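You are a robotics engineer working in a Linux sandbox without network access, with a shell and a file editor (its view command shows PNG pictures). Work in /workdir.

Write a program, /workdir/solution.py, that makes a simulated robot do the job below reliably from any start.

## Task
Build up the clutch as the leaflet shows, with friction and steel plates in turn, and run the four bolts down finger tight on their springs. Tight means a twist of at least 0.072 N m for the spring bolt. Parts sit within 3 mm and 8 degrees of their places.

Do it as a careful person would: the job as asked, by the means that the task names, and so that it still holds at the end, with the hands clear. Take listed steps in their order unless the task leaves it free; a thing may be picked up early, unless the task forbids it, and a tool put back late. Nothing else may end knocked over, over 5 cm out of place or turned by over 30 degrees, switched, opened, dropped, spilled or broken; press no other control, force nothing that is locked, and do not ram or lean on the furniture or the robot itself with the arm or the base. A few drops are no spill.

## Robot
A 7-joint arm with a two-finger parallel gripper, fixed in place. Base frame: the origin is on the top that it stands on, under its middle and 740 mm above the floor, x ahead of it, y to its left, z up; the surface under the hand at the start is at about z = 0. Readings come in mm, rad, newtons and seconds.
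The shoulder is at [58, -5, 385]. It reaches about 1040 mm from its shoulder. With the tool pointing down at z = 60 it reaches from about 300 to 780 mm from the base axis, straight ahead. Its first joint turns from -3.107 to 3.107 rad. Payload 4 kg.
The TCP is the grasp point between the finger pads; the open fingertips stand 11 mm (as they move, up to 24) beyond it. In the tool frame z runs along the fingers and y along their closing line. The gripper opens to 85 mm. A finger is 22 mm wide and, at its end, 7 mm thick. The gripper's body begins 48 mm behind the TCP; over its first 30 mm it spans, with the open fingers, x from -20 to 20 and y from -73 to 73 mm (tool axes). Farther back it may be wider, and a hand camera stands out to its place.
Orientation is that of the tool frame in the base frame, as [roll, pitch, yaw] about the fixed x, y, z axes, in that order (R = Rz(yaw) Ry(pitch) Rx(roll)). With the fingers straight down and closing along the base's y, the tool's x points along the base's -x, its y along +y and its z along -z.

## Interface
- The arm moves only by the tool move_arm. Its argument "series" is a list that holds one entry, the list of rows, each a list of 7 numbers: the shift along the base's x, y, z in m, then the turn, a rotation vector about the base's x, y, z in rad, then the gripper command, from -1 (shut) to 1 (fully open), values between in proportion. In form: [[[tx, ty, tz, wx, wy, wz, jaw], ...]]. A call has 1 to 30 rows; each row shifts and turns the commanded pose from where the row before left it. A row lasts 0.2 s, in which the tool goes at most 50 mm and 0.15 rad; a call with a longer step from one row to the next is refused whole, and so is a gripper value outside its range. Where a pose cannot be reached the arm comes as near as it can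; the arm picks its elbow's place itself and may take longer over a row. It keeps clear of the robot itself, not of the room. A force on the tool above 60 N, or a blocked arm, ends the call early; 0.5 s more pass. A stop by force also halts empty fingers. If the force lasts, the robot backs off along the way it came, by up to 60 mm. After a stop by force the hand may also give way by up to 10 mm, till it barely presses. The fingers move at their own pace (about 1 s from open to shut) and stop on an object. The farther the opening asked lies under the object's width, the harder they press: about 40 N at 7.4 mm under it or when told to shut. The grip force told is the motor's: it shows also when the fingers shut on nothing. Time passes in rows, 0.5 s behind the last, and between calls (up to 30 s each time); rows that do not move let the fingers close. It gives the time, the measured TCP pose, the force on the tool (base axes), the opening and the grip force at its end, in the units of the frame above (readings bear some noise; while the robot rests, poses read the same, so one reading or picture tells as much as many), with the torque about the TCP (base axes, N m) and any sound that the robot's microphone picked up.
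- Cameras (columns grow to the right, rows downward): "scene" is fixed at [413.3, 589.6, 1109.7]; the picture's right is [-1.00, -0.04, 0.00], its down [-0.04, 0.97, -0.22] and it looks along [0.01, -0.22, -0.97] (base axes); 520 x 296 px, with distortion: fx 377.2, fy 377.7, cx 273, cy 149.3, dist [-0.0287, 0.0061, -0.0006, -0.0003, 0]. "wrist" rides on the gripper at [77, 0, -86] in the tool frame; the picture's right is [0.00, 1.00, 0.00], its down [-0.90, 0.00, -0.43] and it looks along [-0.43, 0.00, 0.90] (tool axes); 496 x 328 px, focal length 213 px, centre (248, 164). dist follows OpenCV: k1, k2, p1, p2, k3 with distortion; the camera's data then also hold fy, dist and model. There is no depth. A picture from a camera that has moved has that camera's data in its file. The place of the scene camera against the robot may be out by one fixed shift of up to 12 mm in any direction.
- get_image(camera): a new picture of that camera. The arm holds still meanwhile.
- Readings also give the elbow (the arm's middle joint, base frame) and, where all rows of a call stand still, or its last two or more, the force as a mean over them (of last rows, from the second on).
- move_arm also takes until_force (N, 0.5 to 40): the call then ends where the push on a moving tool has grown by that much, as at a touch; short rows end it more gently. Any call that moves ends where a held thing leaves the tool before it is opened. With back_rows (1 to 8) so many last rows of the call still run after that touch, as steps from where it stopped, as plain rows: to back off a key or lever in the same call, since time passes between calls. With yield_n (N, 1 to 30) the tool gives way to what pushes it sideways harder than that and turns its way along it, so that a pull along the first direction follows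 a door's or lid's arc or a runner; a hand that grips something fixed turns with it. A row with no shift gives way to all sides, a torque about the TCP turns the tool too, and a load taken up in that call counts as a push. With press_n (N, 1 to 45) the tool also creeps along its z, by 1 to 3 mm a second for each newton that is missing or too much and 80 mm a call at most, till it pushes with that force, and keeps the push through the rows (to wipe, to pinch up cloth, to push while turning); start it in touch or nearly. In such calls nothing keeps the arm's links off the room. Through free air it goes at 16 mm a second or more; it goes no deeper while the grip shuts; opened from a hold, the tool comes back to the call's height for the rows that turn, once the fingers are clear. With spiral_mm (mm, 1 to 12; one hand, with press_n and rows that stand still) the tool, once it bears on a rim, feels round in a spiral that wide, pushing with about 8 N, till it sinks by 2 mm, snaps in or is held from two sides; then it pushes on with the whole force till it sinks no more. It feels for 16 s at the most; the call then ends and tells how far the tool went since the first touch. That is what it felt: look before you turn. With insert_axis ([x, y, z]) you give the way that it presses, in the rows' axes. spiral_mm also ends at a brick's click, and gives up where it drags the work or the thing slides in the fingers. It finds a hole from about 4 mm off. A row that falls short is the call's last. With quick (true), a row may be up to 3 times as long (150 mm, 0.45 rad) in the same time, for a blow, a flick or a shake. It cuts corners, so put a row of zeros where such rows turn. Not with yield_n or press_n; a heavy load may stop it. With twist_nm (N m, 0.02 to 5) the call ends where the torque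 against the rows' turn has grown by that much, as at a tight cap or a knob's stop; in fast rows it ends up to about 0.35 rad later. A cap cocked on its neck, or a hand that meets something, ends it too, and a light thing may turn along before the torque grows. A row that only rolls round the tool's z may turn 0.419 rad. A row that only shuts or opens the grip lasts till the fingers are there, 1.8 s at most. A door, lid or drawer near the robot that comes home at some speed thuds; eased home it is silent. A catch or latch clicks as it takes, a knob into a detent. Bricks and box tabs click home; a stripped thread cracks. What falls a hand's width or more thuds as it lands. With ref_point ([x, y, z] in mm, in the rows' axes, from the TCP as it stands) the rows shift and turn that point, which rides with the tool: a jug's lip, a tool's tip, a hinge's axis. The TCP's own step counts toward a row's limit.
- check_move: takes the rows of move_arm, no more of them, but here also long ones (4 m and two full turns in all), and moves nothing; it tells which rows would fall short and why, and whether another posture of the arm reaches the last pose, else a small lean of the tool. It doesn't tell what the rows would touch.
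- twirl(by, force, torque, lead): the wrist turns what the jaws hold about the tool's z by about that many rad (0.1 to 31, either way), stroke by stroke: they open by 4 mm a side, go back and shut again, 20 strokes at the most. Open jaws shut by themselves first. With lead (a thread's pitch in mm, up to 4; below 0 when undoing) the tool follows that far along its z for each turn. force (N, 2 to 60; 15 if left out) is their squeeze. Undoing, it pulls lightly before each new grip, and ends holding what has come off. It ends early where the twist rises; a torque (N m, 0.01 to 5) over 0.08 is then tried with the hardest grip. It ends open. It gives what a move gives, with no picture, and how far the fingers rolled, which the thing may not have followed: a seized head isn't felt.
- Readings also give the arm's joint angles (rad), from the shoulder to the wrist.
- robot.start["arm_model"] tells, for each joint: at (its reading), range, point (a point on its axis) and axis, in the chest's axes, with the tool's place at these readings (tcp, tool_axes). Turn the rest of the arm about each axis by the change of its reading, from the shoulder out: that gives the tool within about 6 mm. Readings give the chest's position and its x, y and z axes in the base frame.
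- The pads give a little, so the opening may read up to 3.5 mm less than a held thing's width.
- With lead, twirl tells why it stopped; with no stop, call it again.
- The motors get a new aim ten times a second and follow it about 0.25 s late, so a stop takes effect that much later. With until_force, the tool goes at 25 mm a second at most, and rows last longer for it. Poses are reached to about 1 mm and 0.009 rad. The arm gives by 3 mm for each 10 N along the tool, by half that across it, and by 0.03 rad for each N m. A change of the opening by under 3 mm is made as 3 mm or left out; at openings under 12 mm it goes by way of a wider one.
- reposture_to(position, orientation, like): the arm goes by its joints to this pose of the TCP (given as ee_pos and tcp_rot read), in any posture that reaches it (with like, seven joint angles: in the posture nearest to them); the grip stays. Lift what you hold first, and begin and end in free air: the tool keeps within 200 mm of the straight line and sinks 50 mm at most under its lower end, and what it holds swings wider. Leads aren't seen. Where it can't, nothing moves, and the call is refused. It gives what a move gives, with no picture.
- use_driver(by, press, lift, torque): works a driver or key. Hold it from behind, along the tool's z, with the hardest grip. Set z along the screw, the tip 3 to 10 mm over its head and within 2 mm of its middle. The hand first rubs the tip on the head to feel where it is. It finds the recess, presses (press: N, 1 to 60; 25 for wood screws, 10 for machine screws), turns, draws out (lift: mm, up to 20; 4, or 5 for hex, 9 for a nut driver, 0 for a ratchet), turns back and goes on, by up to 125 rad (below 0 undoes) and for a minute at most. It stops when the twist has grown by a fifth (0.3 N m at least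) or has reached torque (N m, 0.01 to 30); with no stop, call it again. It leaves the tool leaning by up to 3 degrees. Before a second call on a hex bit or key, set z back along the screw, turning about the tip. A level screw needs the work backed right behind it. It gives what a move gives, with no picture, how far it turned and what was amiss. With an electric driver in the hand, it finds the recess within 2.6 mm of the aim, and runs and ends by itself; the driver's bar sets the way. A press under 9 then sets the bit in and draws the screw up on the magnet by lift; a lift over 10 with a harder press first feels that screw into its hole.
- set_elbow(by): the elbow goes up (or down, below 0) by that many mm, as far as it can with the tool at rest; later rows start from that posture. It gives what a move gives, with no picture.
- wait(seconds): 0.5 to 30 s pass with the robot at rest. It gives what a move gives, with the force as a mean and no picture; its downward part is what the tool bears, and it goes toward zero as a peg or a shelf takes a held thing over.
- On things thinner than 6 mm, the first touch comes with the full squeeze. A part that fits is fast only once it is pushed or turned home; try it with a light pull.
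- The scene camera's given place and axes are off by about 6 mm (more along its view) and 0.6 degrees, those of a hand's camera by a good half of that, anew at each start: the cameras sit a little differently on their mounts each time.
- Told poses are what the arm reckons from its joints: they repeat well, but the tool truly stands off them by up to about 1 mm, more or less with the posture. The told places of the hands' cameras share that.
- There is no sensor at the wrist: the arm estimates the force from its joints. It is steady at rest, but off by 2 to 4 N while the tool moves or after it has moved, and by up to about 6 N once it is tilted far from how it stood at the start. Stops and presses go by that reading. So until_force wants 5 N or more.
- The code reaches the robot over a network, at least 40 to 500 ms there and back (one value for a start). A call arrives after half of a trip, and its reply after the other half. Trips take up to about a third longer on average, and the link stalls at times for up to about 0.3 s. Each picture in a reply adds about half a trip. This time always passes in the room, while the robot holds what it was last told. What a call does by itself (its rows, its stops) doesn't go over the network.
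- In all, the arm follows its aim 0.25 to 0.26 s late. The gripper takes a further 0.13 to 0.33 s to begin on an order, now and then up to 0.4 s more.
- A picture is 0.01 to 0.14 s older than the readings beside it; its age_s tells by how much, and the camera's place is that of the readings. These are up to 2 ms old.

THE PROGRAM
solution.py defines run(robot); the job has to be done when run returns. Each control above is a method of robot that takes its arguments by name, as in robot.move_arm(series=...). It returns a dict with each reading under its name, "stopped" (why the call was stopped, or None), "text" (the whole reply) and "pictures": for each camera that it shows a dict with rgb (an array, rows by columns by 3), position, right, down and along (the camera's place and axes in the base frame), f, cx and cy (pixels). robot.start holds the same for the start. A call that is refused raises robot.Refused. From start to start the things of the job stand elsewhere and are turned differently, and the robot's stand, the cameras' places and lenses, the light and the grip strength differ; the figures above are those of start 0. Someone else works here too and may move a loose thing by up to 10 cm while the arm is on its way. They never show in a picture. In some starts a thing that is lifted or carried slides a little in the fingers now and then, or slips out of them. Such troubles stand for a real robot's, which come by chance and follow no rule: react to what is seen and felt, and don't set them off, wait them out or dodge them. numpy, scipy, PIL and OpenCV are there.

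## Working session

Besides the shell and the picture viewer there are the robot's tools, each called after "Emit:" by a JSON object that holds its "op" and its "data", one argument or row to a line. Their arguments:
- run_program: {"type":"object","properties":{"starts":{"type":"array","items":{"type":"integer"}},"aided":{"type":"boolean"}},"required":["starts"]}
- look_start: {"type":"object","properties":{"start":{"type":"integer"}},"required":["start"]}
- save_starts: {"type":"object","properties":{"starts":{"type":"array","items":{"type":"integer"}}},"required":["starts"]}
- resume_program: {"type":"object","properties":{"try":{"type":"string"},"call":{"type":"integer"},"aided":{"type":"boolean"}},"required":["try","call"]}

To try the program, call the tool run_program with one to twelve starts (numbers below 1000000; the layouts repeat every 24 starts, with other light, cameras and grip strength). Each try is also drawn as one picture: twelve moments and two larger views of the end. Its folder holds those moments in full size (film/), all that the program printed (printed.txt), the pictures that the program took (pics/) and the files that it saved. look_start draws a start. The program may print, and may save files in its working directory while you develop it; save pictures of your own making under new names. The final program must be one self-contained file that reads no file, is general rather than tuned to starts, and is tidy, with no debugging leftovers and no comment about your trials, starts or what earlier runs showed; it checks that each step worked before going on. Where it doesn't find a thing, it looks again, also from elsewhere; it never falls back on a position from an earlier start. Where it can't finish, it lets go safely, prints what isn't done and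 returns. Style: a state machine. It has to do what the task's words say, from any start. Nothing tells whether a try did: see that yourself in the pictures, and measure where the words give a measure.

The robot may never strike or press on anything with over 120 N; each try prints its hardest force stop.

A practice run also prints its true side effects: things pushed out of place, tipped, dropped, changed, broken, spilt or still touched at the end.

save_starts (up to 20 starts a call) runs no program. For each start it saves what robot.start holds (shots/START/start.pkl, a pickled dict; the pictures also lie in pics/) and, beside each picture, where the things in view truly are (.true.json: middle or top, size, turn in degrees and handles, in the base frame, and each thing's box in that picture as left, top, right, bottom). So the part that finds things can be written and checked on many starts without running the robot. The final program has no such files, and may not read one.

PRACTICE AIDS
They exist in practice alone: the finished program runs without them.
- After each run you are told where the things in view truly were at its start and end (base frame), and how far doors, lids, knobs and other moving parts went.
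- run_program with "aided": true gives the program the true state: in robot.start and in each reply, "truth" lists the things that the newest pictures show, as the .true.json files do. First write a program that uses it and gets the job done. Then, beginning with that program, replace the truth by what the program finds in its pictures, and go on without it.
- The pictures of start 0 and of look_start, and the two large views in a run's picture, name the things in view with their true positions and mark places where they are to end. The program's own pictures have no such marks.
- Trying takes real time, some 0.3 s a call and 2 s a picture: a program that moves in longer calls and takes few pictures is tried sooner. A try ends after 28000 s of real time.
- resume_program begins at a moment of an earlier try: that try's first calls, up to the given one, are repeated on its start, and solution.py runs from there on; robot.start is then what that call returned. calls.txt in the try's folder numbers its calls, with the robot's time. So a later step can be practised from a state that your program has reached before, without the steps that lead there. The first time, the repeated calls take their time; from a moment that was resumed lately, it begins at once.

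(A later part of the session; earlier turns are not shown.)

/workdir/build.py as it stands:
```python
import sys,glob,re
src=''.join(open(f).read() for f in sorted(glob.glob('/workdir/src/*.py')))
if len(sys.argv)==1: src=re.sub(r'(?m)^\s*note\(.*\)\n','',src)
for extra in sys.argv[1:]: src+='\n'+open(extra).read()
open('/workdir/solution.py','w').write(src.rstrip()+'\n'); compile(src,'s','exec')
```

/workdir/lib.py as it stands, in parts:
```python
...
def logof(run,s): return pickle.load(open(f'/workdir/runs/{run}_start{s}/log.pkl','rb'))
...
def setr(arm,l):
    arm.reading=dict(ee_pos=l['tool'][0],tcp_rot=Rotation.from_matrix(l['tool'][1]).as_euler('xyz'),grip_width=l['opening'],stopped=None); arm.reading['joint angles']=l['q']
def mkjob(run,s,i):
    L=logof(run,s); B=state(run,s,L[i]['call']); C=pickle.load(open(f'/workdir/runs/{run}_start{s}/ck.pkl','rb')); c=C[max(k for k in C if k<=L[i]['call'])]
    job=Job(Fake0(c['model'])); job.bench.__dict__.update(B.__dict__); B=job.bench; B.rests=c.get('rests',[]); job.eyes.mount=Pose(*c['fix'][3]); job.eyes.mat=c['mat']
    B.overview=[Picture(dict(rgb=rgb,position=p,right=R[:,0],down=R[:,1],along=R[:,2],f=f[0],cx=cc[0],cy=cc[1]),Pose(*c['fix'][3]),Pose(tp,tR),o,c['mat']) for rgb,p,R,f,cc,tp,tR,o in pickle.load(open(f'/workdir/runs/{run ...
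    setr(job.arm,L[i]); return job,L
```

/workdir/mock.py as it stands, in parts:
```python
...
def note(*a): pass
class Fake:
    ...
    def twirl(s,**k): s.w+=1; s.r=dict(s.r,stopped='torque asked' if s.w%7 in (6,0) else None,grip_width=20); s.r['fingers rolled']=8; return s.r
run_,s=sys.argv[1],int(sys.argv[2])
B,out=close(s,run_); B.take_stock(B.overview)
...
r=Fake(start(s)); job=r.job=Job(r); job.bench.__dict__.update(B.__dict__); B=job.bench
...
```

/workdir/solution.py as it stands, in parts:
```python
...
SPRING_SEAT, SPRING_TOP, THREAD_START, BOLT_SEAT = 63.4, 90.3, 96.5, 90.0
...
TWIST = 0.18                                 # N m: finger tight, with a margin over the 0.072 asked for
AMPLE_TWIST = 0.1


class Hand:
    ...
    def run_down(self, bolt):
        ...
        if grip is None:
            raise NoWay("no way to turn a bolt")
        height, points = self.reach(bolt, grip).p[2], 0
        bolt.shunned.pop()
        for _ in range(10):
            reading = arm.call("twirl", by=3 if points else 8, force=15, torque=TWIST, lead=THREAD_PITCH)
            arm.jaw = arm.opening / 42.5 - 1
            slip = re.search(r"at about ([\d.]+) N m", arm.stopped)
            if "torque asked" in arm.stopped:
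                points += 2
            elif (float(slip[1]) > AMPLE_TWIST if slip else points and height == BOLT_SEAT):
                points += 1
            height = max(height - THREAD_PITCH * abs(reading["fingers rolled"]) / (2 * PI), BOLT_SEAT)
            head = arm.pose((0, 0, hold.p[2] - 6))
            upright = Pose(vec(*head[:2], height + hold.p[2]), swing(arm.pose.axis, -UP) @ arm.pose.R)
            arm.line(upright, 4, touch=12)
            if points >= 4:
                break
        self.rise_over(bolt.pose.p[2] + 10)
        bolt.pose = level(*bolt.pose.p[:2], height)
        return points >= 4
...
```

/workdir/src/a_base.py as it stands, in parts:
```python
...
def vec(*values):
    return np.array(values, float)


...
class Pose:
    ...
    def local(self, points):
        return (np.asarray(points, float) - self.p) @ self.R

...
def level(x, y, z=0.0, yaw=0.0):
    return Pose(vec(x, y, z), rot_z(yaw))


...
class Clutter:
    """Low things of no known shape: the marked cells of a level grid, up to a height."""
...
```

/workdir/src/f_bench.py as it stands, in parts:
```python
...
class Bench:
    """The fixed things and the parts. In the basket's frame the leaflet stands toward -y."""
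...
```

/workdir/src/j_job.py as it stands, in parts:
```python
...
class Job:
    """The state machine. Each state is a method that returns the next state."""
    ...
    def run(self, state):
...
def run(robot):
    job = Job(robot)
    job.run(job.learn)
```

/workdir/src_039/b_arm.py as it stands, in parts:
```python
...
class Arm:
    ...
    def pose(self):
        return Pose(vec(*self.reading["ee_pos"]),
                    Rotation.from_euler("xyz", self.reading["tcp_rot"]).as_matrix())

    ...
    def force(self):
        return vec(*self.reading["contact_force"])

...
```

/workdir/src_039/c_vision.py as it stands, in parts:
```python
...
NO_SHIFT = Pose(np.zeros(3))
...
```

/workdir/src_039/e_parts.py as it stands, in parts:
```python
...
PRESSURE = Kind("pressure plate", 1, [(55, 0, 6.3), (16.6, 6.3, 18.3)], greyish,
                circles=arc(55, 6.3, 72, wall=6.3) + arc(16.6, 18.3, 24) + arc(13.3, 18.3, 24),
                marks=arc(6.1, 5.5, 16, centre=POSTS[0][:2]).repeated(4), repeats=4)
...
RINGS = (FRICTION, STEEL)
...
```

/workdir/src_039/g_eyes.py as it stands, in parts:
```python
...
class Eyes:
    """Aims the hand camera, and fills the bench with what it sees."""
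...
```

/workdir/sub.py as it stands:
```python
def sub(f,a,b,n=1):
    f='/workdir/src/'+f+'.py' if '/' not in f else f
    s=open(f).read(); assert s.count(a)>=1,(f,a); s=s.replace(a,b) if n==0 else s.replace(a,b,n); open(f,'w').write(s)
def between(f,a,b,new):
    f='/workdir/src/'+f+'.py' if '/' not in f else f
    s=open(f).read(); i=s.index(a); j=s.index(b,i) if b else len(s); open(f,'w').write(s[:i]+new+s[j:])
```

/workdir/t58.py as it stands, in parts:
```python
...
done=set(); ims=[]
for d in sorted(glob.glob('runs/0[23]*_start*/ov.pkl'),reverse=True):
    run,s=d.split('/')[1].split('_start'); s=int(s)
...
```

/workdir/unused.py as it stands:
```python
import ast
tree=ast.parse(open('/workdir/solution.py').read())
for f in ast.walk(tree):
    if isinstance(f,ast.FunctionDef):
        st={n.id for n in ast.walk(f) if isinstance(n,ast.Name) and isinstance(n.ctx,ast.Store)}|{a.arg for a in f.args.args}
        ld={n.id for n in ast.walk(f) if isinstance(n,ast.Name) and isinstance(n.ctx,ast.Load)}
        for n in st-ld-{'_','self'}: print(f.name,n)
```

View /workdir/v/a.png

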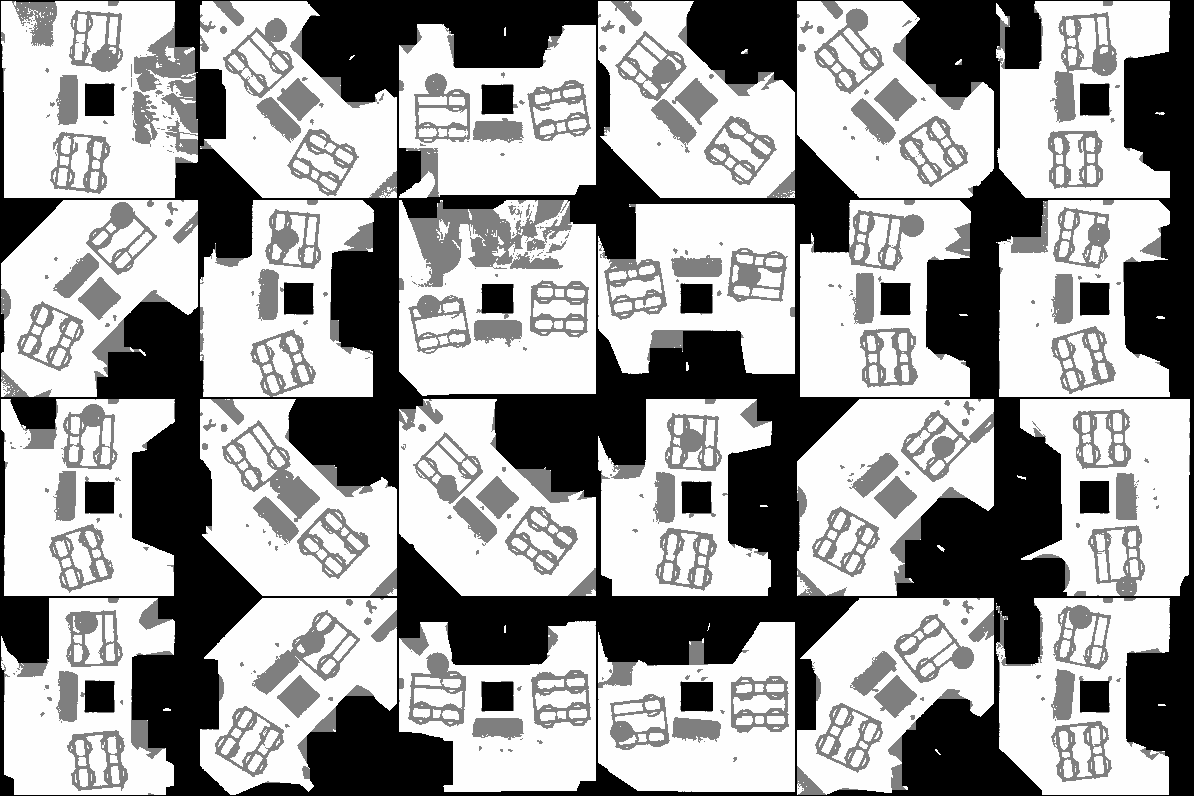

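```bash
cd /workdir && cat > t59.py <<'EOF'
import sys
src=open('mock.py').read()
exec(src[:src.index("run_,s=sys.argv")])
d=[d for d in sorted(glob.glob('runs/0[23]*_start*/ov.pkl'),reverse=True) if int(d.split('/')[1].split('_start')[1])%24==int(sys.argv[1])][0]
run_,s=d.split('/')[1].split('_start'); L=logof(run_,s)
def refit(kind,pics,pose,*a): return pose,.9
def measure(self,part,pics): part.measured=True; return True
Bench.measure=measure; Bench.find_on_seat=lambda self,part,p:part.pose
Bench.clutter=lambda self,p,place:Clutter(place,1.5,np.zeros((5,5),bool),12.5)
Eyes.drift=lambda *a:NO_SHIFT
for x,y in ((500,138),(560,60),(520,-60),(555,-90)):
    i=[k for k,l in enumerate(L) if l['call']>300][0]
    j0,_=mkjob(run_,s,i); st=dict(j0.arm.robot.start); r=Fake(st); job=r.job=Job(r); job.bench.__dict__.update(j0.bench.__dict__); B=job.bench
    setr(job.arm,L[i]); r.r.update(job.arm.reading); r.r['contact_force']=[0,0,0]; job.arm.reading=r.r
    Eyes.snap=lambda self:B.overview[0]
    pp=[p for p in B.parts if p.kind is PRESSURE][0]
    side=np.sign(B.basket.local([p for p in B.rests if 1][0])[0]) 
    side=np.sign(B.basket.local(vec(368,110,0))[0]) if sys.argv[1]=='11' else 1
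    for p in B.parts:
        if p.kind in RINGS: p.fitted=p.measured=True; p.pose=B.basket@level(0,0,50)
    pp.pose=level(*B.basket((side*x,y,0))[:2],0,-1.48); pp.fitted=False
    stop=Job.check
    Job.check=lambda self:print('fitted',end=' ')
    job.run=lambda st,job=job:Job.run(job,st)
    PATIENCE=3
    t0=time.time(); print((x,y),pp.pose.p.round(),end=' '); job.run(job.choose); print('%.0fs'%(time.time()-t0)); Job.check=stop
EOF
(timeout 250 python t59.py 11; timeout 200 python t59.py 2) 2>&1 | cut -c1-200 > o0.txt & timeout 400 python mock.py 014 0 | tail -2 | cut -c 380-; wait; cat o0.txt
```

```text
ol 61 > blo l20 4s| bol 0 > bas l0 | bol 110 > ben l0 | bol 61 > blo l20 4s| bol 0 > bas l0 | bol 110 > ben l20 | bol 61 > blo l20 4s| bol 0 > bas l0 | The clutch is built up and its four bolts are finger tight.

(500, 138) [368. 109.   0.] fitted 0s
(560, 60) [290. 169.   0.] fitted 1s
(520, -60) [170. 128.   0.] Trouble: no way to grip the pressure plate
Trouble: no way to grip the pressure plate
Trouble: no way to grip the pressure plate
Trouble: no way to grip the pressure plate
Not done: fit a pressure plate, fit a lifter pin, fit a spring, fit a spring, fit a spring, fit a spring, fit a bolt, fit a bolt, fit a bolt, fit a bolt, tighten a bolt, tighten a bolt, tighten a bolt
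9s
(555, -90) [140. 163.   0.] Trouble: no way to grip the pressure plate
Trouble: no way to grip the pressure plate
Trouble: no way to grip the pressure plate
Trouble: no way to grip the pressure plate
Not done: fit a pressure plate, fit a lifter pin, fit a spring, fit a spring, fit a spring, fit a spring, fit a bolt, fit a bolt, fit a bolt, fit a bolt, tighten a bolt, tighten a bolt, tighten a bolt
9s
(500, 138) [ 842. -185.    0.] fitted 2s
(560, 60) [ 901. -263.    0.] fitted 2s
(520, -60) [ 860. -383.    0.] Trouble: no way to grip the pressure plate
Trouble: no way to grip the pressure plate
Trouble: no way to grip the pressure plate
Trouble: no way to grip the pressure plate
Not done: fit a pressure plate, fit a lifter pin, fit a spring, fit a spring, fit a spring, fit a spring, fit a bolt, fit a bolt, fit a bolt, fit a bolt, tighten a bolt, tighten a bolt, tighten a bolt
3s
(555, -90) [ 895. -413.    0.] Trouble: no view of a place
Trouble: no view of a place
Trouble: no way to grip the pressure plate
Trouble: no way to grip the pressure plate
Not done: fit a pressure plate, fit a lifter pin, fit a spring, fit a spring, fit a spring, fit a spring, fit a bolt, fit a bolt, fit a bolt, fit a bolt, tighten a bolt, tighten a bolt, tighten a bolt
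15s
```

```bash
cd /workdir && cat > p21.py <<'EOF'
from sub import *
sub('i_hand', '''            if "torque asked" in arm.stopped:
                points += 2
            elif (float(slip[1]) > AMPLE_TWIST if slip else points and height == BOLT_SEAT):
                points += 1
''', '''            ample = slip is not None and float(slip[1]) > AMPLE_TWIST
            overrun = not arm.stopped and points > 0 and height == BOLT_SEAT
            points += 2 if "torque asked" in arm.stopped else int(ample or overrun)
''')
sub('i_hand', "AMPLE_TWIST = 0.1\n", "AMPLE_TWIST = 0.1                            # N m: a slip of the fingers over this still speaks for tight\n")
EOF
python p21.py && python build.py && grep -c "note(" solution.py; python undefined.py | grep -v "unused local"; python unused.py; awk 'length>110' solution.py; grep -n -E "open\(|pickle|truth|import " solution.py; sed -i 's/stopped=.torque asked. if s.w%7 in (6,0) else None/stopped={5:"it turns too hard, or the strokes slip, at about 0.14 N m",6:"torque asked",0:"torque asked"}.get(s.w%7)/' mock.py; timeout 400 python mock.py 014 0 | tail -2 | cut -c 480-; cp solution.py final_040.py
```

```text
0
7:import contextlib
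8:import functools
9:import itertools
10:import re
11:from dataclasses import dataclass, field, replace
13:import cv2
14:import numpy as np
15:from scipy import linalg, ndimage, optimize
16:from scipy.spatial.transform import Rotation
0 > ben l20 | bol 61 > blo l20 4s| bol 0 > bas l0 | The clutch is built up and its four bolts are finger tight.
```

Emit:
{"op": "run_program", "data": {
  "starts": [251,276,277,278,279,280,281,282,283,284,285,286]
}}

```text
start 251: the program ran to its end; ended at 2361 s after 940 calls; force stops 0; side effects: none; picture: runs/040_start251/film.png
truly, at the start (base frame, mm): friction plate middle [346.0, -760.0, 14.0], turned 110.0 degrees; steel plate middle [416.0, -187.0, 13.0], turned 96.0 degrees; friction plate middle [353.0, -604.0, 14.0], turned 110.0 degrees; steel plate middle [430.0, -40.0, 13.0], turned 118.0 degrees; friction plate middle [190.0, -753.0, 14.0], turned 110.0 degrees; steel plate middle [261.0, -173.0, 13.0], turned 140.0 degrees; friction plate middle [197.0, -597.0, 14.0], turned 110.0 degrees; clutch pressure plate middle [393.0, 53.0, 17.0], turned -86.0 degrees; release bearing middle [403.0, -298.0, 24.0], turned 90.0 degrees; lifter pin middle [525.0, -430.0, 12.0], turned -171.0 degrees; clutch spring middle [403.0, -482.0, 34.0], turned 90.0 degrees; clutch spring middle [403.0, -436.0, 34.0], turned 90.0 degrees; clutch spring middle [403.0, -390.0, 34.0], turned 90.0 degrees; clutch spring middle [403.0, -344.0, 34.0], turned 90.0 degrees; spring bolt middle [529.0, -389.0, 10.0], turned -5.0 degrees; spring bolt middle [492.0, -573.0, 10.0], turned -139.0 degrees
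truly, at the end (base frame, mm): friction plate middle [230.0, -390.0, 57.0], turned -180.0 degrees; clutch pressure plate middle [231.0, -390.0, 67.0], turned 90.0 degrees; release bearing middle [231.0, -390.0, 76.0], turned 79.0 degrees; lifter pin middle [231.0, -390.0, 79.0], turned 160.0 degrees; spring bolt middle [210.0, -370.0, 88.0], turned -171.0 degrees; spring bolt middle [250.0, -410.0, 88.0], turned 11.0 degrees; spring bolt middle [210.0, -410.0, 88.0], turned -95.0 degrees; spring bolt middle [250.0, -370.0, 88.0], turned 128.0 degrees; clutch leaflet middle [-30.0, -390.0, 133.0], turned 89.0 degrees; spring block middle [380.0, -390.0, 14.0], turned 90.0 degrees; friction plate rest middle [271.0, -678.0, 6.0], turned 87.0 degrees; steel plate rest middle [345.0, -106.0, 6.0], turned 85.0 degrees
Trouble: the spring did not go in
The clutch is built up and its four bolts are finger tight.

start 276: the program ran to its end; ended at 2476 s after 1059 calls; force stops 0; side effects: none; picture: runs/040_start276/film.png
truly, at the start (base frame, mm): friction plate middle [613.0, 430.0, 14.0], turned -127.0 degrees; steel plate middle [261.0, -57.0, 13.0], turned -122.0 degrees; friction plate middle [479.0, 351.0, 14.0], turned -127.0 degrees; steel plate middle [161.0, -166.0, 13.0], turned -100.0 degrees; friction plate middle [693.0, 296.0, 14.0], turned -127.0 degrees; steel plate middle [376.0, -163.0, 13.0], turned -78.0 degrees; friction plate middle [559.0, 216.0, 14.0], turned -127.0 degrees; clutch pressure plate middle [353.0, -326.0, 9.0], turned -28.0 degrees; release bearing middle [293.0, 56.0, 24.0], turned -134.0 degrees; clutch spring middle [421.0, 188.0, 34.0], turned -134.0 degrees; clutch spring middle [389.0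, 155.0, 34.0], turned -134.0 degrees; clutch spring middle [357.0, 122.0, 34.0], turned -134.0 degrees; clutch spring middle [325.0, 89.0, 34.0], turned -134.0 degrees; spring bolt middle [389.0, -30.0, 12.0], turned -102.0 degrees; spring bolt middle [531.0, 123.0, 10.0], turned 161.0 degrees; spring bolt middle [497.0, -86.0, 10.0], turned -45.0 degrees
truly, at the end (base frame, mm): friction plate middle [466.0, 14.0, 57.0], turned 180.0 degrees; clutch pressure plate middle [467.0, 14.0, 67.0], turned -45.0 degrees; release bearing middle [466.0, 13.0, 76.0], turned -122.0 degrees; lifter pin middle [466.0, 13.0, 79.0], turned 167.0 degrees; spring bolt middle [467.0, -14.0, 88.0], turned -172.0 degrees; spring bolt middle [495.0, 14.0, 88.0], turned 117.0 degrees; spring bolt middle [439.0, 14.0, 88.0], turned -120.0 degrees; spring bolt middle [467.0, 42.0, 89.0], turned -128.0 degrees; spring block middle [374.0, 106.0, 14.0], turned -134.0 degrees; clutch leaflet middle [643.0, -166.0, 133.0], turned -136.0 degrees; steel plate rest middle [268.0, -165.0, 6.0], turned -133.0 degrees
Trouble: the steel plate has slid in the fingers and is put back
Trouble: the part slipped out of the fingers
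Trouble: the part slipped out of the fingers
Trouble: no clear way to a pose
Trouble: the part slipped out of the fingers
Trouble: the bolt is not where it was thought to be
The clutch is built up and its four bolts are finger tight.

start 277: the program ran to its end; ended at 2700 s after 1036 calls; force stops 0; side effects: none; picture: runs/040_start277/film.png
truly, at the start (base frame, mm): friction plate middle [135.0, 820.0, 14.0], turned -61.0 degrees; steel plate middle [220.0, 210.0, 13.0], turned -74.0 degrees; friction plate middle [153.0, 665.0, 14.0], turned -61.0 degrees; steel plate middle [232.0, 62.0, 13.0], turned -52.0 degrees; friction plate middle [290.0, 838.0, 14.0], turned -61.0 degrees; steel plate middle [375.0, 222.0, 13.0], turned -30.0 degrees; friction plate middle [308.0, 683.0, 14.0], turned -61.0 degrees; clutch pressure plate middle [345.0, 253.0, 23.0], turned 81.0 degrees; release bearing middle [147.0, 348.0, 24.0], turned -90.0 degrees; lifter pin middle [73.0, 516.0, 12.0], turned -88.0 degrees; clutch spring middle [147.0, 532.0, 34.0], turned -90.0 degrees; clutch spring middle [147.0, 486.0, 34.0], turned -90.0 degrees; clutch spring middle [147.0, 440.0, 34.0], turned -90.0 degrees; clutch spring middle [147.0, 394.0, 34.0], turned -90.0 degrees; spring bolt middle [346.0, 553.0, 10.0], turned 153.0 degrees; spring bolt middle [90.0, 457.0, 10.0], turned 109.0 degrees
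truly, at the end (base frame, mm): friction plate middle [320.0, 440.0, 57.0], turned -46.0 degrees; clutch pressure plate middle [320.0, 440.0, 67.0], turned 180.0 degrees; release bearing middle [320.0, 439.0, 76.0], turned -76.0 degrees; lifter pin middle [320.0, 439.0, 79.0], turned -103.0 degrees; spring bolt middle [300.0, 460.0, 89.0], turned -16.0 degrees; spring bolt middle [340.0, 460.0, 88.0], turned 18.0 degrees; spring bolt middle [340.0, 420.0, 88.0], turned -86.0 degrees; spring bolt middle [300.0, 420.0, 88.0], turned 147.0 degrees; clutch leaflet middle [575.0, 439.0, 133.0], turned -91.0 degrees; spring block middle [169.0, 440.0, 14.0], turned -90.0 degrees; steel plate rest middle [303.0, 142.0, 6.0], turned -85.0 degrees; friction plate rest middle [221.0, 751.0, 6.0], turned -83.0 degrees
Trouble: the steel plate has slid in the fingers and is put back
Trouble: the bolt has slid in the fingers
Trouble: the bolt cannot be put on the block as it is held
Trouble: the bolt cannot be put on the block as it is held
Trouble: the bolt has slid in the fingers
Trouble: the bolt has slid in the fingers
Trouble: the bolt cannot be put on the block as it is held
Trouble: the bolt cannot be put on the block as it is held
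Trouble: the bolt has slid in the fingers
Trouble: the bolt cannot be put on the block as it is held
Trouble: the bolt cannot be put on the block as it is held
Trouble: the bolt has slid in the fingers
The clutch is built up and its four bolts are finger tight.

start 278: the program ran to its end; ended at 2614 s after 983 calls; force stops 0; side effects: none; picture: runs/040_start278/film.png
truly, at the start (base frame, mm): friction plate middle [202.0, 226.0, 14.0], turned -39.0 degrees; steel plate middle [640.0, -281.0, 13.0], turned -35.0 degrees; friction plate middle [276.0, 89.0, 14.0], turned -39.0 degrees; steel plate middle [742.0, -388.0, 13.0], turned -13.0 degrees; friction plate middle [340.0, 300.0, 14.0], turned -39.0 degrees; steel plate middle [753.0, -173.0, 13.0], turned 9.0 degrees; friction plate middle [413.0, 162.0, 14.0], turned -39.0 degrees; clutch pressure plate middle [782.0, -276.0, 19.0], turned -45.0 degrees; release bearing middle [507.0, -215.0, 24.0], turned -43.0 degrees; lifter pin middle [342.0, -142.0, 12.0], turned 95.0 degrees; clutch spring middle [373.0, -89.0, 34.0], turned -43.0 degrees; clutch spring middle [406.0, -121.0, 34.0], turned -43.0 degrees; clutch spring middle [440.0, -152.0, 34.0], turned -43.0 degrees; clutch spring middle [473.0, -184.0, 34.0], turned -43.0 degrees; spring bolt middle [286.0, -181.0, 10.0], turned 41.0 degrees; spring bolt middle [604.0, -148.0, 10.0], turned 16.0 degrees
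truly, at the end (base frame, mm): friction plate middle [552.0, -28.0, 57.0], turned -45.0 degrees; clutch pressure plate middle [551.0, -28.0, 67.0], turned -45.0 degrees; release bearing middle [551.0, -29.0, 76.0], turned 15.0 degrees; lifter pin middle [551.0, -29.0, 79.0], turned 109.0 degrees; clutch spring middle [580.0, -28.0, 76.0], turned -29.0 degrees; clutch spring middle [524.0, -28.0, 77.0], turned -43.0 degrees; clutch spring middle [551.0, -56.0, 77.0], turned -113.0 degrees; spring bolt middle [552.0, 0.0, 88.0], turned 1.0 degrees; spring bolt middle [552.0, -56.0, 88.0], turned 155.0 degrees; spring bolt middle [524.0, -28.0, 89.0], turned -149.0 degrees; spring bolt middle [580.0, -28.0, 88.0], turned 129.0 degrees; clutch leaflet middle [741.0, 137.0, 133.0], turned -46.0 degrees; spring block middle [455.0, -135.0, 14.0], turned -43.0 degrees; friction plate rest middle [306.0, 199.0, 6.0], turned -63.0 degrees; steel plate rest middle [748.0, -280.0, 6.0], turned -46.0 degrees
Trouble: the bolt's thread has not caught
Trouble: the bolt did not go in
Trouble: the bolt did not go in
The clutch is built up and its four bolts are finger tight.

start 279: the program ran to its end; ended at 3006 s after 1220 calls; force stops 0; side effects: none; picture: runs/040_start279/film.png
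truly, at the start (base frame, mm): friction plate middle [229.0, 659.0, 14.0], turned -59.0 degrees; steel plate middle [273.0, 87.0, 13.0], turned -76.0 degrees; friction plate middle [252.0, 505.0, 14.0], turned -59.0 degrees; steel plate middle [281.0, -61.0, 13.0], turned -54.0 degrees; friction plate middle [383.0, 683.0, 14.0], turned -59.0 degrees; steel plate middle [428.0, 96.0, 13.0], turned -32.0 degrees; friction plate middle [406.0, 528.0, 14.0], turned -59.0 degrees; clutch pressure plate middle [345.0, 11.0, 19.0], turned -95.0 degrees; release bearing middle [197.0, 198.0, 24.0], turned -90.0 degrees; lifter pin middle [501.0, 274.0, 12.0], turned 76.0 degrees; clutch spring middle [197.0, 382.0, 34.0], turned -90.0 degrees; clutch spring middle [197.0, 336.0, 34.0], turned -90.0 degrees; clutch spring middle [197.0, 290.0, 34.0], turned -90.0 degrees; clutch spring middle [197.0, 244.0, 34.0], turned -90.0 degrees; spring bolt middle [96.0, 284.0, 10.0], turned 173.0 degrees; spring bolt middle [62.0, 456.0, 10.0], turned 57.0 degrees
truly, at the end (base frame, mm): friction plate middle [370.0, 290.0, 57.0], turned 180.0 degrees; clutch pressure plate middle [370.0, 290.0, 67.0], turned 0.0 degrees; release bearing middle [370.0, 290.0, 76.0], turned -74.0 degrees; lifter pin middle [370.0, 290.0, 79.0], turned 60.0 degrees; clutch spring middle [390.0, 310.0, 76.0], turned -79.0 degrees; clutch spring middle [350.0, 310.0, 77.0], turned 159.0 degrees; clutch spring middle [350.0, 270.0, 76.0], turned -105.0 degrees; spring bolt middle [350.0, 310.0, 89.0], turned 83.0 degrees; spring bolt middle [390.0, 310.0, 88.0], turned -114.0 degrees; spring bolt middle [350.0, 270.0, 88.0], turned -74.0 degrees; spring bolt middle [390.0, 270.0, 88.0], turned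 -35.0 degrees; spring block middle [220.0, 290.0, 14.0], turned -90.0 degrees; clutch leaflet middle [624.0, 290.0, 133.0], turned -90.0 degrees; steel plate rest middle [355.0, 18.0, 6.0], turned -87.0 degrees; friction plate rest middle [318.0, 594.0, 6.0], turned -81.0 degrees
Trouble: the bolt has slid in the fingers
Trouble: the bolt cannot be put on the block as it is held
Trouble: the bolt cannot be put on the block as it is held
Trouble: the bolt's thread has not caught
Trouble: the bolt's thread has not caught
Trouble: the bolt's thread has not caught
Trouble: the part slipped out of the fingers
Trouble: the bolt is not where it was thought to be
Trouble: the bolt has slid in the fingers
Trouble: the bolt cannot be put on the block as it is held
Trouble: the bolt cannot be put on the block as it is held
Trouble: the bolt has slid in the fingers
Trouble: the bolt cannot be put on the block as it is held
Trouble: the bolt cannot be put on the block as it is held
Trouble: the part slipped out of the fingers
The clutch is built up and its four bolts are finger tight.

start 280: the program ran to its end; ended at 2602 s after 890 calls; force stops 0; side effects: none; picture: runs/040_start280/film.png
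truly, at the start (base frame, mm): friction plate middle [785.0, -245.0, 14.0], turned -167.0 degrees; steel plate middle [193.0, -206.0, 13.0], turned -170.0 degrees; friction plate middle [631.0, -219.0, 14.0], turned -167.0 degrees; steel plate middle [45.0, -204.0, 13.0], turned -148.0 degrees; friction plate middle [759.0, -398.0, 14.0], turned -167.0 degrees; steel plate middle [192.0, -362.0, 13.0], turned -126.0 degrees; friction plate middle [605.0, -373.0, 14.0], turned -167.0 degrees; clutch pressure plate middle [88.0, -443.0, 15.0], turned 33.0 degrees; release bearing middle [298.0, -197.0, 24.0], turned -180.0 degrees; lifter pin middle [504.0, -354.0, 12.0], turned -108.0 degrees; clutch spring middle [482.0, -197.0, 34.0], turned -180.0 degrees; clutch spring middle [436.0, -197.0, 34.0], turned -180.0 degrees; clutch spring middle [390.0, -197.0, 34.0], turned -180.0 degrees; clutch spring middle [344.0, -197.0, 34.0], turned -180.0 degrees; spring bolt middle [423.0, -271.0, 7.0], turned -12.0 degrees; spring bolt middle [478.0, -337.0, 12.0], turned 35.0 degrees
truly, at the end (base frame, mm): friction plate middle [390.0, -370.0, 57.0], turned -135.0 degrees; clutch pressure plate middle [389.0, -370.0, 67.0], turned 90.0 degrees; release bearing middle [390.0, -370.0, 76.0], turned -163.0 degrees; lifter pin middle [389.0, -370.0, 79.0], turned -124.0 degrees; spring bolt middle [370.0, -390.0, 88.0], turned -174.0 degrees; spring bolt middle [410.0, -350.0, 89.0], turned 161.0 degrees; spring bolt middle [410.0, -390.0, 88.0], turned -173.0 degrees; spring bolt middle [370.0, -350.0, 88.0], turned 115.0 degrees; spring block middle [390.0, -220.0, 14.0], turned -180.0 degrees; clutch leaflet middle [390.0, -624.0, 133.0], turned 180.0 degrees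; steel plate rest middle [119.0, -283.0, 6.0], turned 179.0 degrees; friction plate rest middle [695.0, -309.0, 6.0], turned 171.0 degrees
Trouble: the bolt is not where it was thought to be
The clutch is built up and its four bolts are finger tight.

start 281: the program ran to its end; ended at 2543 s after 1051 calls; force stops 0; side effects: none; picture: runs/040_start281/film.png
truly, at the start (base frame, mm): friction plate middle [238.0, 700.0, 14.0], turned -74.0 degrees; steel plate middle [223.0, 110.0, 13.0], turned -68.0 degrees; friction plate middle [220.0, 545.0, 14.0], turned -74.0 degrees; steel plate middle [252.0, -35.0, 18.0], turned -46.0 degrees; friction plate middle [393.0, 682.0, 14.0], turned -74.0 degrees; steel plate middle [376.0, 140.0, 13.0], turned -24.0 degrees; friction plate middle [375.0, 527.0, 14.0], turned -74.0 degrees; clutch pressure plate middle [304.0, -47.0, 20.0], turned 113.0 degrees; release bearing middle [208.0, 239.0, 24.0], turned -85.0 degrees; lifter pin middle [107.0, 354.0, 12.0], turned -111.0 degrees; clutch spring middle [192.0, 422.0, 34.0], turned -85.0 degrees; clutch spring middle [196.0, 377.0, 34.0], turned -85.0 degrees; clutch spring middle [200.0, 331.0, 34.0], turned -85.0 degrees; clutch spring middle [204.0, 285.0, 34.0], turned -85.0 degrees; spring bolt middle [486.0, 258.0, 10.0], turned 136.0 degrees; spring bolt middle [307.0, 248.0, 10.0], turned 61.0 degrees
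truly, at the end (base frame, mm): friction plate middle [370.0, 340.0, 57.0], turned -90.0 degrees; clutch pressure plate middle [370.0, 341.0, 67.0], turned -90.0 degrees; release bearing middle [370.0, 340.0, 76.0], turned -71.0 degrees; lifter pin middle [370.0, 340.0, 79.0], turned -126.0 degrees; clutch spring middle [390.0, 360.0, 76.0], turned -71.0 degrees; clutch spring middle [350.0, 360.0, 77.0], turned -161.0 degrees; clutch spring middle [350.0, 321.0, 77.0], turned -101.0 degrees; spring bolt middle [350.0, 320.0, 88.0], turned -112.0 degrees; spring bolt middle [390.0, 320.0, 88.0], turned -24.0 degrees; spring bolt middle [350.0, 360.0, 89.0], turned -105.0 degrees; spring bolt middle [390.0, 360.0, 88.0], turned -118.0 degrees; clutch leaflet middle [624.0, 340.0, 133.0], turned -90.0 degrees; spring block middle [223.0, 333.0, 14.0], turned -85.0 degrees; steel plate rest middle [313.0, 53.0, 6.0], turned -79.0 degrees; friction plate rest middle [307.0, 613.0, 6.0], turned -97.0 degrees
Trouble: the part slipped out of the fingers
Trouble: the steel plate is not where it was thought to be
Trouble: the pressure plate cannot be put on the basket as it is held
Trouble: the pressure plate cannot be put on the basket as it is held
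Trouble: the pressure plate cannot be put on the basket as it is held
Trouble: the pressure plate has slid in the fingers and is put back
The clutch is built up and its four bolts are finger tight.

start 282: the program ran to its end; ended at 2385 s after 893 calls; force stops 0; side effects: none; picture: runs/040_start282/film.png
truly, at the start (base frame, mm): friction plate middle [774.0, 451.0, 14.0], turned -102.0 degrees; steel plate middle [367.0, -12.0, 13.0], turned -119.0 degrees; friction plate middle [685.0, 323.0, 14.0], turned -102.0 degrees; steel plate middle [271.0, -124.0, 13.0], turned -97.0 degrees; friction plate middle [902.0, 362.0, 14.0], turned -102.0 degrees; steel plate middle [486.0, -113.0, 13.0], turned -75.0 degrees; friction plate middle [813.0, 234.0, 14.0], turned -102.0 degrees; clutch pressure plate middle [418.0, -307.0, 16.0], turned -6.0 degrees; release bearing middle [421.0, 142.0, 24.0], turned -135.0 degrees; lifter pin middle [739.0, 82.0, 12.0], turned -37.0 degrees; clutch spring middle [551.0, 272.0, 34.0], turned -135.0 degrees; clutch spring middle [518.0, 240.0, 34.0], turned -135.0 degrees; clutch spring middle [486.0, 207.0, 34.0], turned -135.0 degrees; clutch spring middle [453.0, 175.0, 34.0], turned -135.0 degrees; spring bolt middle [519.0, 379.0, 10.0], turned -158.0 degrees; spring bolt middle [398.0, 278.0, 10.0], turned 164.0 degrees
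truly, at the end (base frame, mm): friction plate middle [608.0, 85.0, 57.0], turned -135.0 degrees; clutch pressure plate middle [607.0, 84.0, 67.0], turned 45.0 degrees; release bearing middle [607.0, 84.0, 76.0], turned -103.0 degrees; lifter pin middle [607.0, 84.0, 79.0], turned -22.0 degrees; spring bolt middle [636.0, 85.0, 88.0], turned -8.0 degrees; spring bolt middle [608.0, 57.0, 88.0], turned 66.0 degrees; spring bolt middle [580.0, 85.0, 88.0], turned 8.0 degrees; spring bolt middle [608.0, 113.0, 88.0], turned -28.0 degrees; spring block middle [502.0, 191.0, 14.0], turned -135.0 degrees; clutch leaflet middle [811.0, -78.0, 133.0], turned -136.0 degrees; steel plate rest middle [378.0, -119.0, 6.0], turned -130.0 degrees; friction plate rest middle [796.0, 346.0, 6.0], turned -124.0 degrees
Trouble: the friction plate has slid in the fingers and is put back
Trouble: the friction plate has slid in the fingers and is put back
Trouble: the bolt's thread has not caught
Trouble: the bolt has slid in the fingers
Trouble: the bolt has slid in the fingers
Trouble: the bolt has slid in the fingers
The clutch is built up and its four bolts are finger tight.

start 283: the program ran to its end; ended at 2496 s after 879 calls; force stops 0; side effects: none; picture: runs/040_start283/film.png
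truly, at the start (base frame, mm): friction plate middle [801.0, 372.0, 14.0], turned -121.0 degrees; steel plate middle [325.0, 13.0, 13.0], turned -124.0 degrees; friction plate middle [676.0, 278.0, 14.0], turned -121.0 degrees; steel plate middle [221.0, -92.0, 13.0], turned -102.0 degrees; friction plate middle [895.0, 247.0, 14.0], turned -121.0 degrees; steel plate middle [436.0, -97.0, 13.0], turned -80.0 degrees; friction plate middle [770.0, 153.0, 14.0], turned -121.0 degrees; clutch pressure plate middle [329.0, -6.0, 23.0], turned -17.0 degrees; release bearing middle [385.0, 107.0, 24.0], turned -135.0 degrees; lifter pin middle [501.0, 99.0, 12.0], turned 98.0 degrees; clutch spring middle [516.0, 237.0, 34.0], turned -135.0 degrees; clutch spring middle [483.0, 204.0, 34.0], turned -135.0 degrees; clutch spring middle [450.0, 172.0, 34.0], turned -135.0 degrees; clutch spring middle [418.0, 139.0, 34.0], turned -135.0 degrees; spring bolt middle [471.0, 325.0, 10.0], turned -64.0 degrees; spring bolt middle [604.0, -83.0, 10.0], turned -47.0 degrees
truly, at the end (base frame, mm): friction plate middle [573.0, 49.0, 57.0], turned -90.0 degrees; clutch pressure plate middle [573.0, 49.0, 67.0], turned -45.0 degrees; release bearing middle [573.0, 49.0, 76.0], turned -104.0 degrees; lifter pin middle [573.0, 49.0, 79.0], turned 80.0 degrees; spring bolt middle [601.0, 49.0, 88.0], turned 3.0 degrees; spring bolt middle [573.0, 21.0, 89.0], turned -2.0 degrees; spring bolt middle [545.0, 49.0, 88.0], turned 0.0 degrees; spring bolt middle [573.0, 77.0, 89.0], turned 180.0 degrees; clutch leaflet middle [753.0, -138.0, 133.0], turned -135.0 degrees; spring block middle [467.0, 156.0, 14.0], turned -135.0 degrees; steel plate rest middle [333.0, -91.0,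 6.0], turned -135.0 degrees; friction plate rest middle [785.0, 263.0, 6.0], turned -143.0 degrees
Trouble: the lifter pin is not seen where it was
Trouble: the bolt has slid in the fingers
Trouble: the part slipped out of the fingers
Trouble: the bolt has slid in the fingers
Trouble: the part slipped out of the fingers
The clutch is built up and its four bolts are finger tight.

start 284: the program ran to its end; ended at 2524 s after 1093 calls; force stops 0; side effects: none; picture: runs/040_start284/film.png
truly, at the start (base frame, mm): friction plate middle [671.0, 362.0, 14.0], turned -156.0 degrees; steel plate middle [93.0, 425.0, 13.0], turned -180.0 degrees; friction plate middle [515.0, 357.0, 14.0], turned -156.0 degrees; steel plate middle [-52.0, 453.0, 13.0], turned -158.0 degrees; friction plate middle [676.0, 206.0, 14.0], turned -156.0 degrees; steel plate middle [64.0, 272.0, 13.0], turned -136.0 degrees; friction plate middle [520.0, 201.0, 14.0], turned -156.0 degrees; clutch pressure plate middle [-51.0, 275.0, 21.0], turned 106.0 degrees; release bearing middle [198.0, 403.0, 24.0], turned -180.0 degrees; lifter pin middle [286.0, 119.0, 12.0], turned 30.0 degrees; clutch spring middle [382.0, 403.0, 34.0], turned 180.0 degrees; clutch spring middle [336.0, 403.0, 34.0], turned 180.0 degrees; clutch spring middle [290.0, 403.0, 34.0], turned 180.0 degrees; clutch spring middle [244.0, 403.0, 34.0], turned 180.0 degrees; spring bolt middle [341.0, 454.0, 10.0], turned -69.0 degrees; spring bolt middle [328.0, 320.0, 10.0], turned -50.0 degrees
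truly, at the end (base frame, mm): friction plate middle [290.0, 230.0, 57.0], turned 0.0 degrees; clutch pressure plate middle [290.0, 230.0, 67.0], turned 0.0 degrees; release bearing middle [289.0, 229.0, 76.0], turned 148.0 degrees; lifter pin middle [289.0, 229.0, 79.0], turned 0.0 degrees; spring bolt middle [310.0, 250.0, 89.0], turned 127.0 degrees; spring bolt middle [270.0, 210.0, 88.0], turned 99.0 degrees; spring bolt middle [310.0, 210.0, 88.0], turned 44.0 degrees; spring bolt middle [270.0, 250.0, 88.0], turned -16.0 degrees; clutch leaflet middle [388.0, -10.0, 133.0], turned -180.0 degrees; spring block middle [284.0, 374.0, 14.0], turned 179.0 degrees; friction plate rest middle [595.0, 282.0, 6.0], turned -178.0 degrees; steel plate rest middle [6.0, 363.0, 6.0], turned 169.0 degrees
Trouble: the part slipped out of the fingers
Trouble: the bolt did not go in
Trouble: the bolt did not go in
Trouble: the bolt did not go in
The clutch is built up and its four bolts are finger tight.

start 285: the program ran to its end; ended at 3364 s after 1206 calls; force stops 0; side effects: none; picture: runs/040_start285/film.png
truly, at the start (base frame, mm): friction plate middle [709.0, 353.0, 14.0], turned -114.0 degrees; steel plate middle [308.0, -82.0, 13.0], turned -115.0 degrees; friction plate middle [596.0, 246.0, 14.0], turned -114.0 degrees; steel plate middle [221.0, -202.0, 13.0], turned -93.0 degrees; friction plate middle [816.0, 239.0, 14.0], turned -114.0 degrees; steel plate middle [434.0, -173.0, 13.0], turned -71.0 degrees; friction plate middle [703.0, 132.0, 14.0], turned -114.0 degrees; clutch pressure plate middle [459.0, -59.0, 19.0], turned -98.0 degrees; release bearing middle [350.0, 71.0, 24.0], turned -135.0 degrees; lifter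 pin middle [362.0, 185.0, 12.0], turned -115.0 degrees; clutch spring middle [480.0, 201.0, 34.0], turned -135.0 degrees; clutch spring middle [448.0, 169.0, 34.0], turned -135.0 degrees; clutch spring middle [415.0, 136.0, 34.0], turned -135.0 degrees; clutch spring middle [383.0, 104.0, 34.0], turned -135.0 degrees; spring bolt middle [391.0, 233.0, 10.0], turned 88.0 degrees; spring bolt middle [521.0, 119.0, 10.0], turned -2.0 degrees
truly, at the end (base frame, mm): friction plate middle [537.0, 14.0, 57.0], turned -90.0 degrees; clutch pressure plate middle [537.0, 14.0, 67.0], turned -135.0 degrees; release bearing middle [537.0, 15.0, 76.0], turned -121.0 degrees; lifter pin middle [537.0, 15.0, 79.0], turned -125.0 degrees; spring bolt middle [509.0, 14.0, 88.0], turned 124.0 degrees; spring bolt middle [565.0, 14.0, 88.0], turned -148.0 degrees; spring bolt middle [537.0, -14.0, 88.0], turned -144.0 degrees; spring bolt middle [537.0, 42.0, 89.0], turned -158.0 degrees; spring block middle [436.0, 125.0, 14.0], turned -135.0 degrees; clutch leaflet middle [685.0, -205.0, 133.0], turned -135.0 degrees; steel plate rest middle [327.0, -188.0, 6.0], turned -126.0 degrees; friction plate rest middle [706.0, 242.0, 6.0], turned -137.0 degrees
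Trouble: the friction plate is not where it was thought to be
Trouble: the part slipped out of the fingers
Trouble: the bolt has slid in the fingers
Trouble: the bolt cannot be put on the block as it is held
Trouble: the bolt cannot be put on the block as it is held
Trouble: the bolt has slid in the fingers
Trouble: the bolt did not go in
Trouble: the bolt did not go in
Trouble: the bolt did not go in
Trouble: the bolt is not seen where it was
Trouble: the bolt is not where it was thought to be
Trouble: the part slipped out of the fingers
Trouble: the bolt was not gripped as planned
Trouble: the part slipped out of the fingers
Trouble: the part slipped out of the fingers
Trouble: the bolt has slid in the fingers
The clutch is built up and its four bolts are finger tight.

start 286: the program ran to its end; ended at 2289 s after 959 calls; force stops 0; side effects: none; picture: runs/040_start286/film.png
truly, at the start (base frame, mm): friction plate middle [148.0, 285.0, 14.0], turned -42.0 degrees; steel plate middle [538.0, -211.0, 13.0], turned -27.0 degrees; friction plate middle [215.0, 144.0, 14.0], turned -42.0 degrees; steel plate middle [655.0, -301.0, 13.0], turned -5.0 degrees; friction plate middle [290.0, 352.0, 14.0], turned -42.0 degrees; steel plate middle [633.0, -87.0, 13.0], turned 17.0 degrees; friction plate middle [356.0, 210.0, 14.0], turned -42.0 degrees; clutch pressure plate middle [813.0, -147.0, 17.0], turned -177.0 degrees; release bearing middle [424.0, -145.0, 24.0], turned -45.0 degrees; lifter pin middle [607.0, 54.0, 12.0], turned 86.0 degrees; clutch spring middle [293.0, -15.0, 34.0], turned -45.0 degrees; clutch spring middle [326.0, -47.0, 34.0], turned -45.0 degrees; clutch spring middle [359.0, -80.0, 34.0], turned -45.0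 degrees; clutch spring middle [391.0, -112.0, 34.0], turned -45.0 degrees; spring bolt middle [382.0, 12.0, 10.0], turned -124.0 degrees; spring bolt middle [559.0, 145.0, 10.0], turned 24.0 degrees
truly, at the end (base frame, mm): friction plate middle [481.0, 42.0, 57.0], turned -45.0 degrees; clutch pressure plate middle [481.0, 42.0, 67.0], turned 135.0 degrees; release bearing middle [481.0, 43.0, 76.0], turned -59.0 degrees; lifter pin middle [481.0, 42.0, 79.0], turned 72.0 degrees; spring bolt middle [509.0, 42.0, 88.0], turned 54.0 degrees; spring bolt middle [481.0, 14.0, 88.0], turned 147.0 degrees; spring bolt middle [481.0, 70.0, 88.0], turned -64.0 degrees; spring bolt middle [453.0, 42.0, 89.0], turned -139.0 degrees; spring block middle [374.0, -64.0, 14.0], turned -45.0 degrees; clutch leaflet middle [660.0, 222.0, 133.0], turned -45.0 degrees; steel plate rest middle [644.0, -194.0, 6.0], turned -38.0 degrees; friction plate rest middle [252.0, 248.0, 6.0], turned -65.0 degrees
The clutch is built up and its four bolts are finger tight.
```

```bash
cd /workdir && cmp solution.py runs/040_start286/solution.py && echo same_as_run; for d in runs/040_start*; do echo -n "${d##*start}: twirls $(grep -c twirl $d/calls.txt), slips $(grep -c 'slipped out' $d/printed.txt); "; done; echo; grep -n -i -E "note\(|debug|start [0-9]|trial|earlier run" solution.py; python - <<'EOF'
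import glob,cv2,numpy as np
ims=[]
for d in sorted(glob.glob('runs/040_start*')):
    fs=sorted(glob.glob(d+'/pics/*_wrist.png'),key=lambda f:int(f.split('/')[-1].split('_')[0]))
    im=cv2.resize(cv2.imread(fs[-2])[10:230,130:370],None,fx=1.4,fy=1.4,interpolation=cv2.INTER_CUBIC); cv2.putText(im,d[-3:],(3,14),0,.5,(0,255,255),1); ims.append(im)
cv2.imwrite('v/a.png',np.vstack([np.hstack(ims[k:k+4]) for k in range(0,12,4)]))
EOF
```

```text
same_as_run
251: twirls 24, slips 0; 276: twirls 27, slips 3; 277: twirls 29, slips 0; 278: twirls 27, slips 0; 279: twirls 29, slips 2; 280: twirls 24, slips 0; 281: twirls 25, slips 1; 282: twirls 24, slips 0; 283: twirls 26, slips 2; 284: twirls 25, slips 1; 285: twirls 28, slips 4; 286: twirls 25, slips 0; 
```

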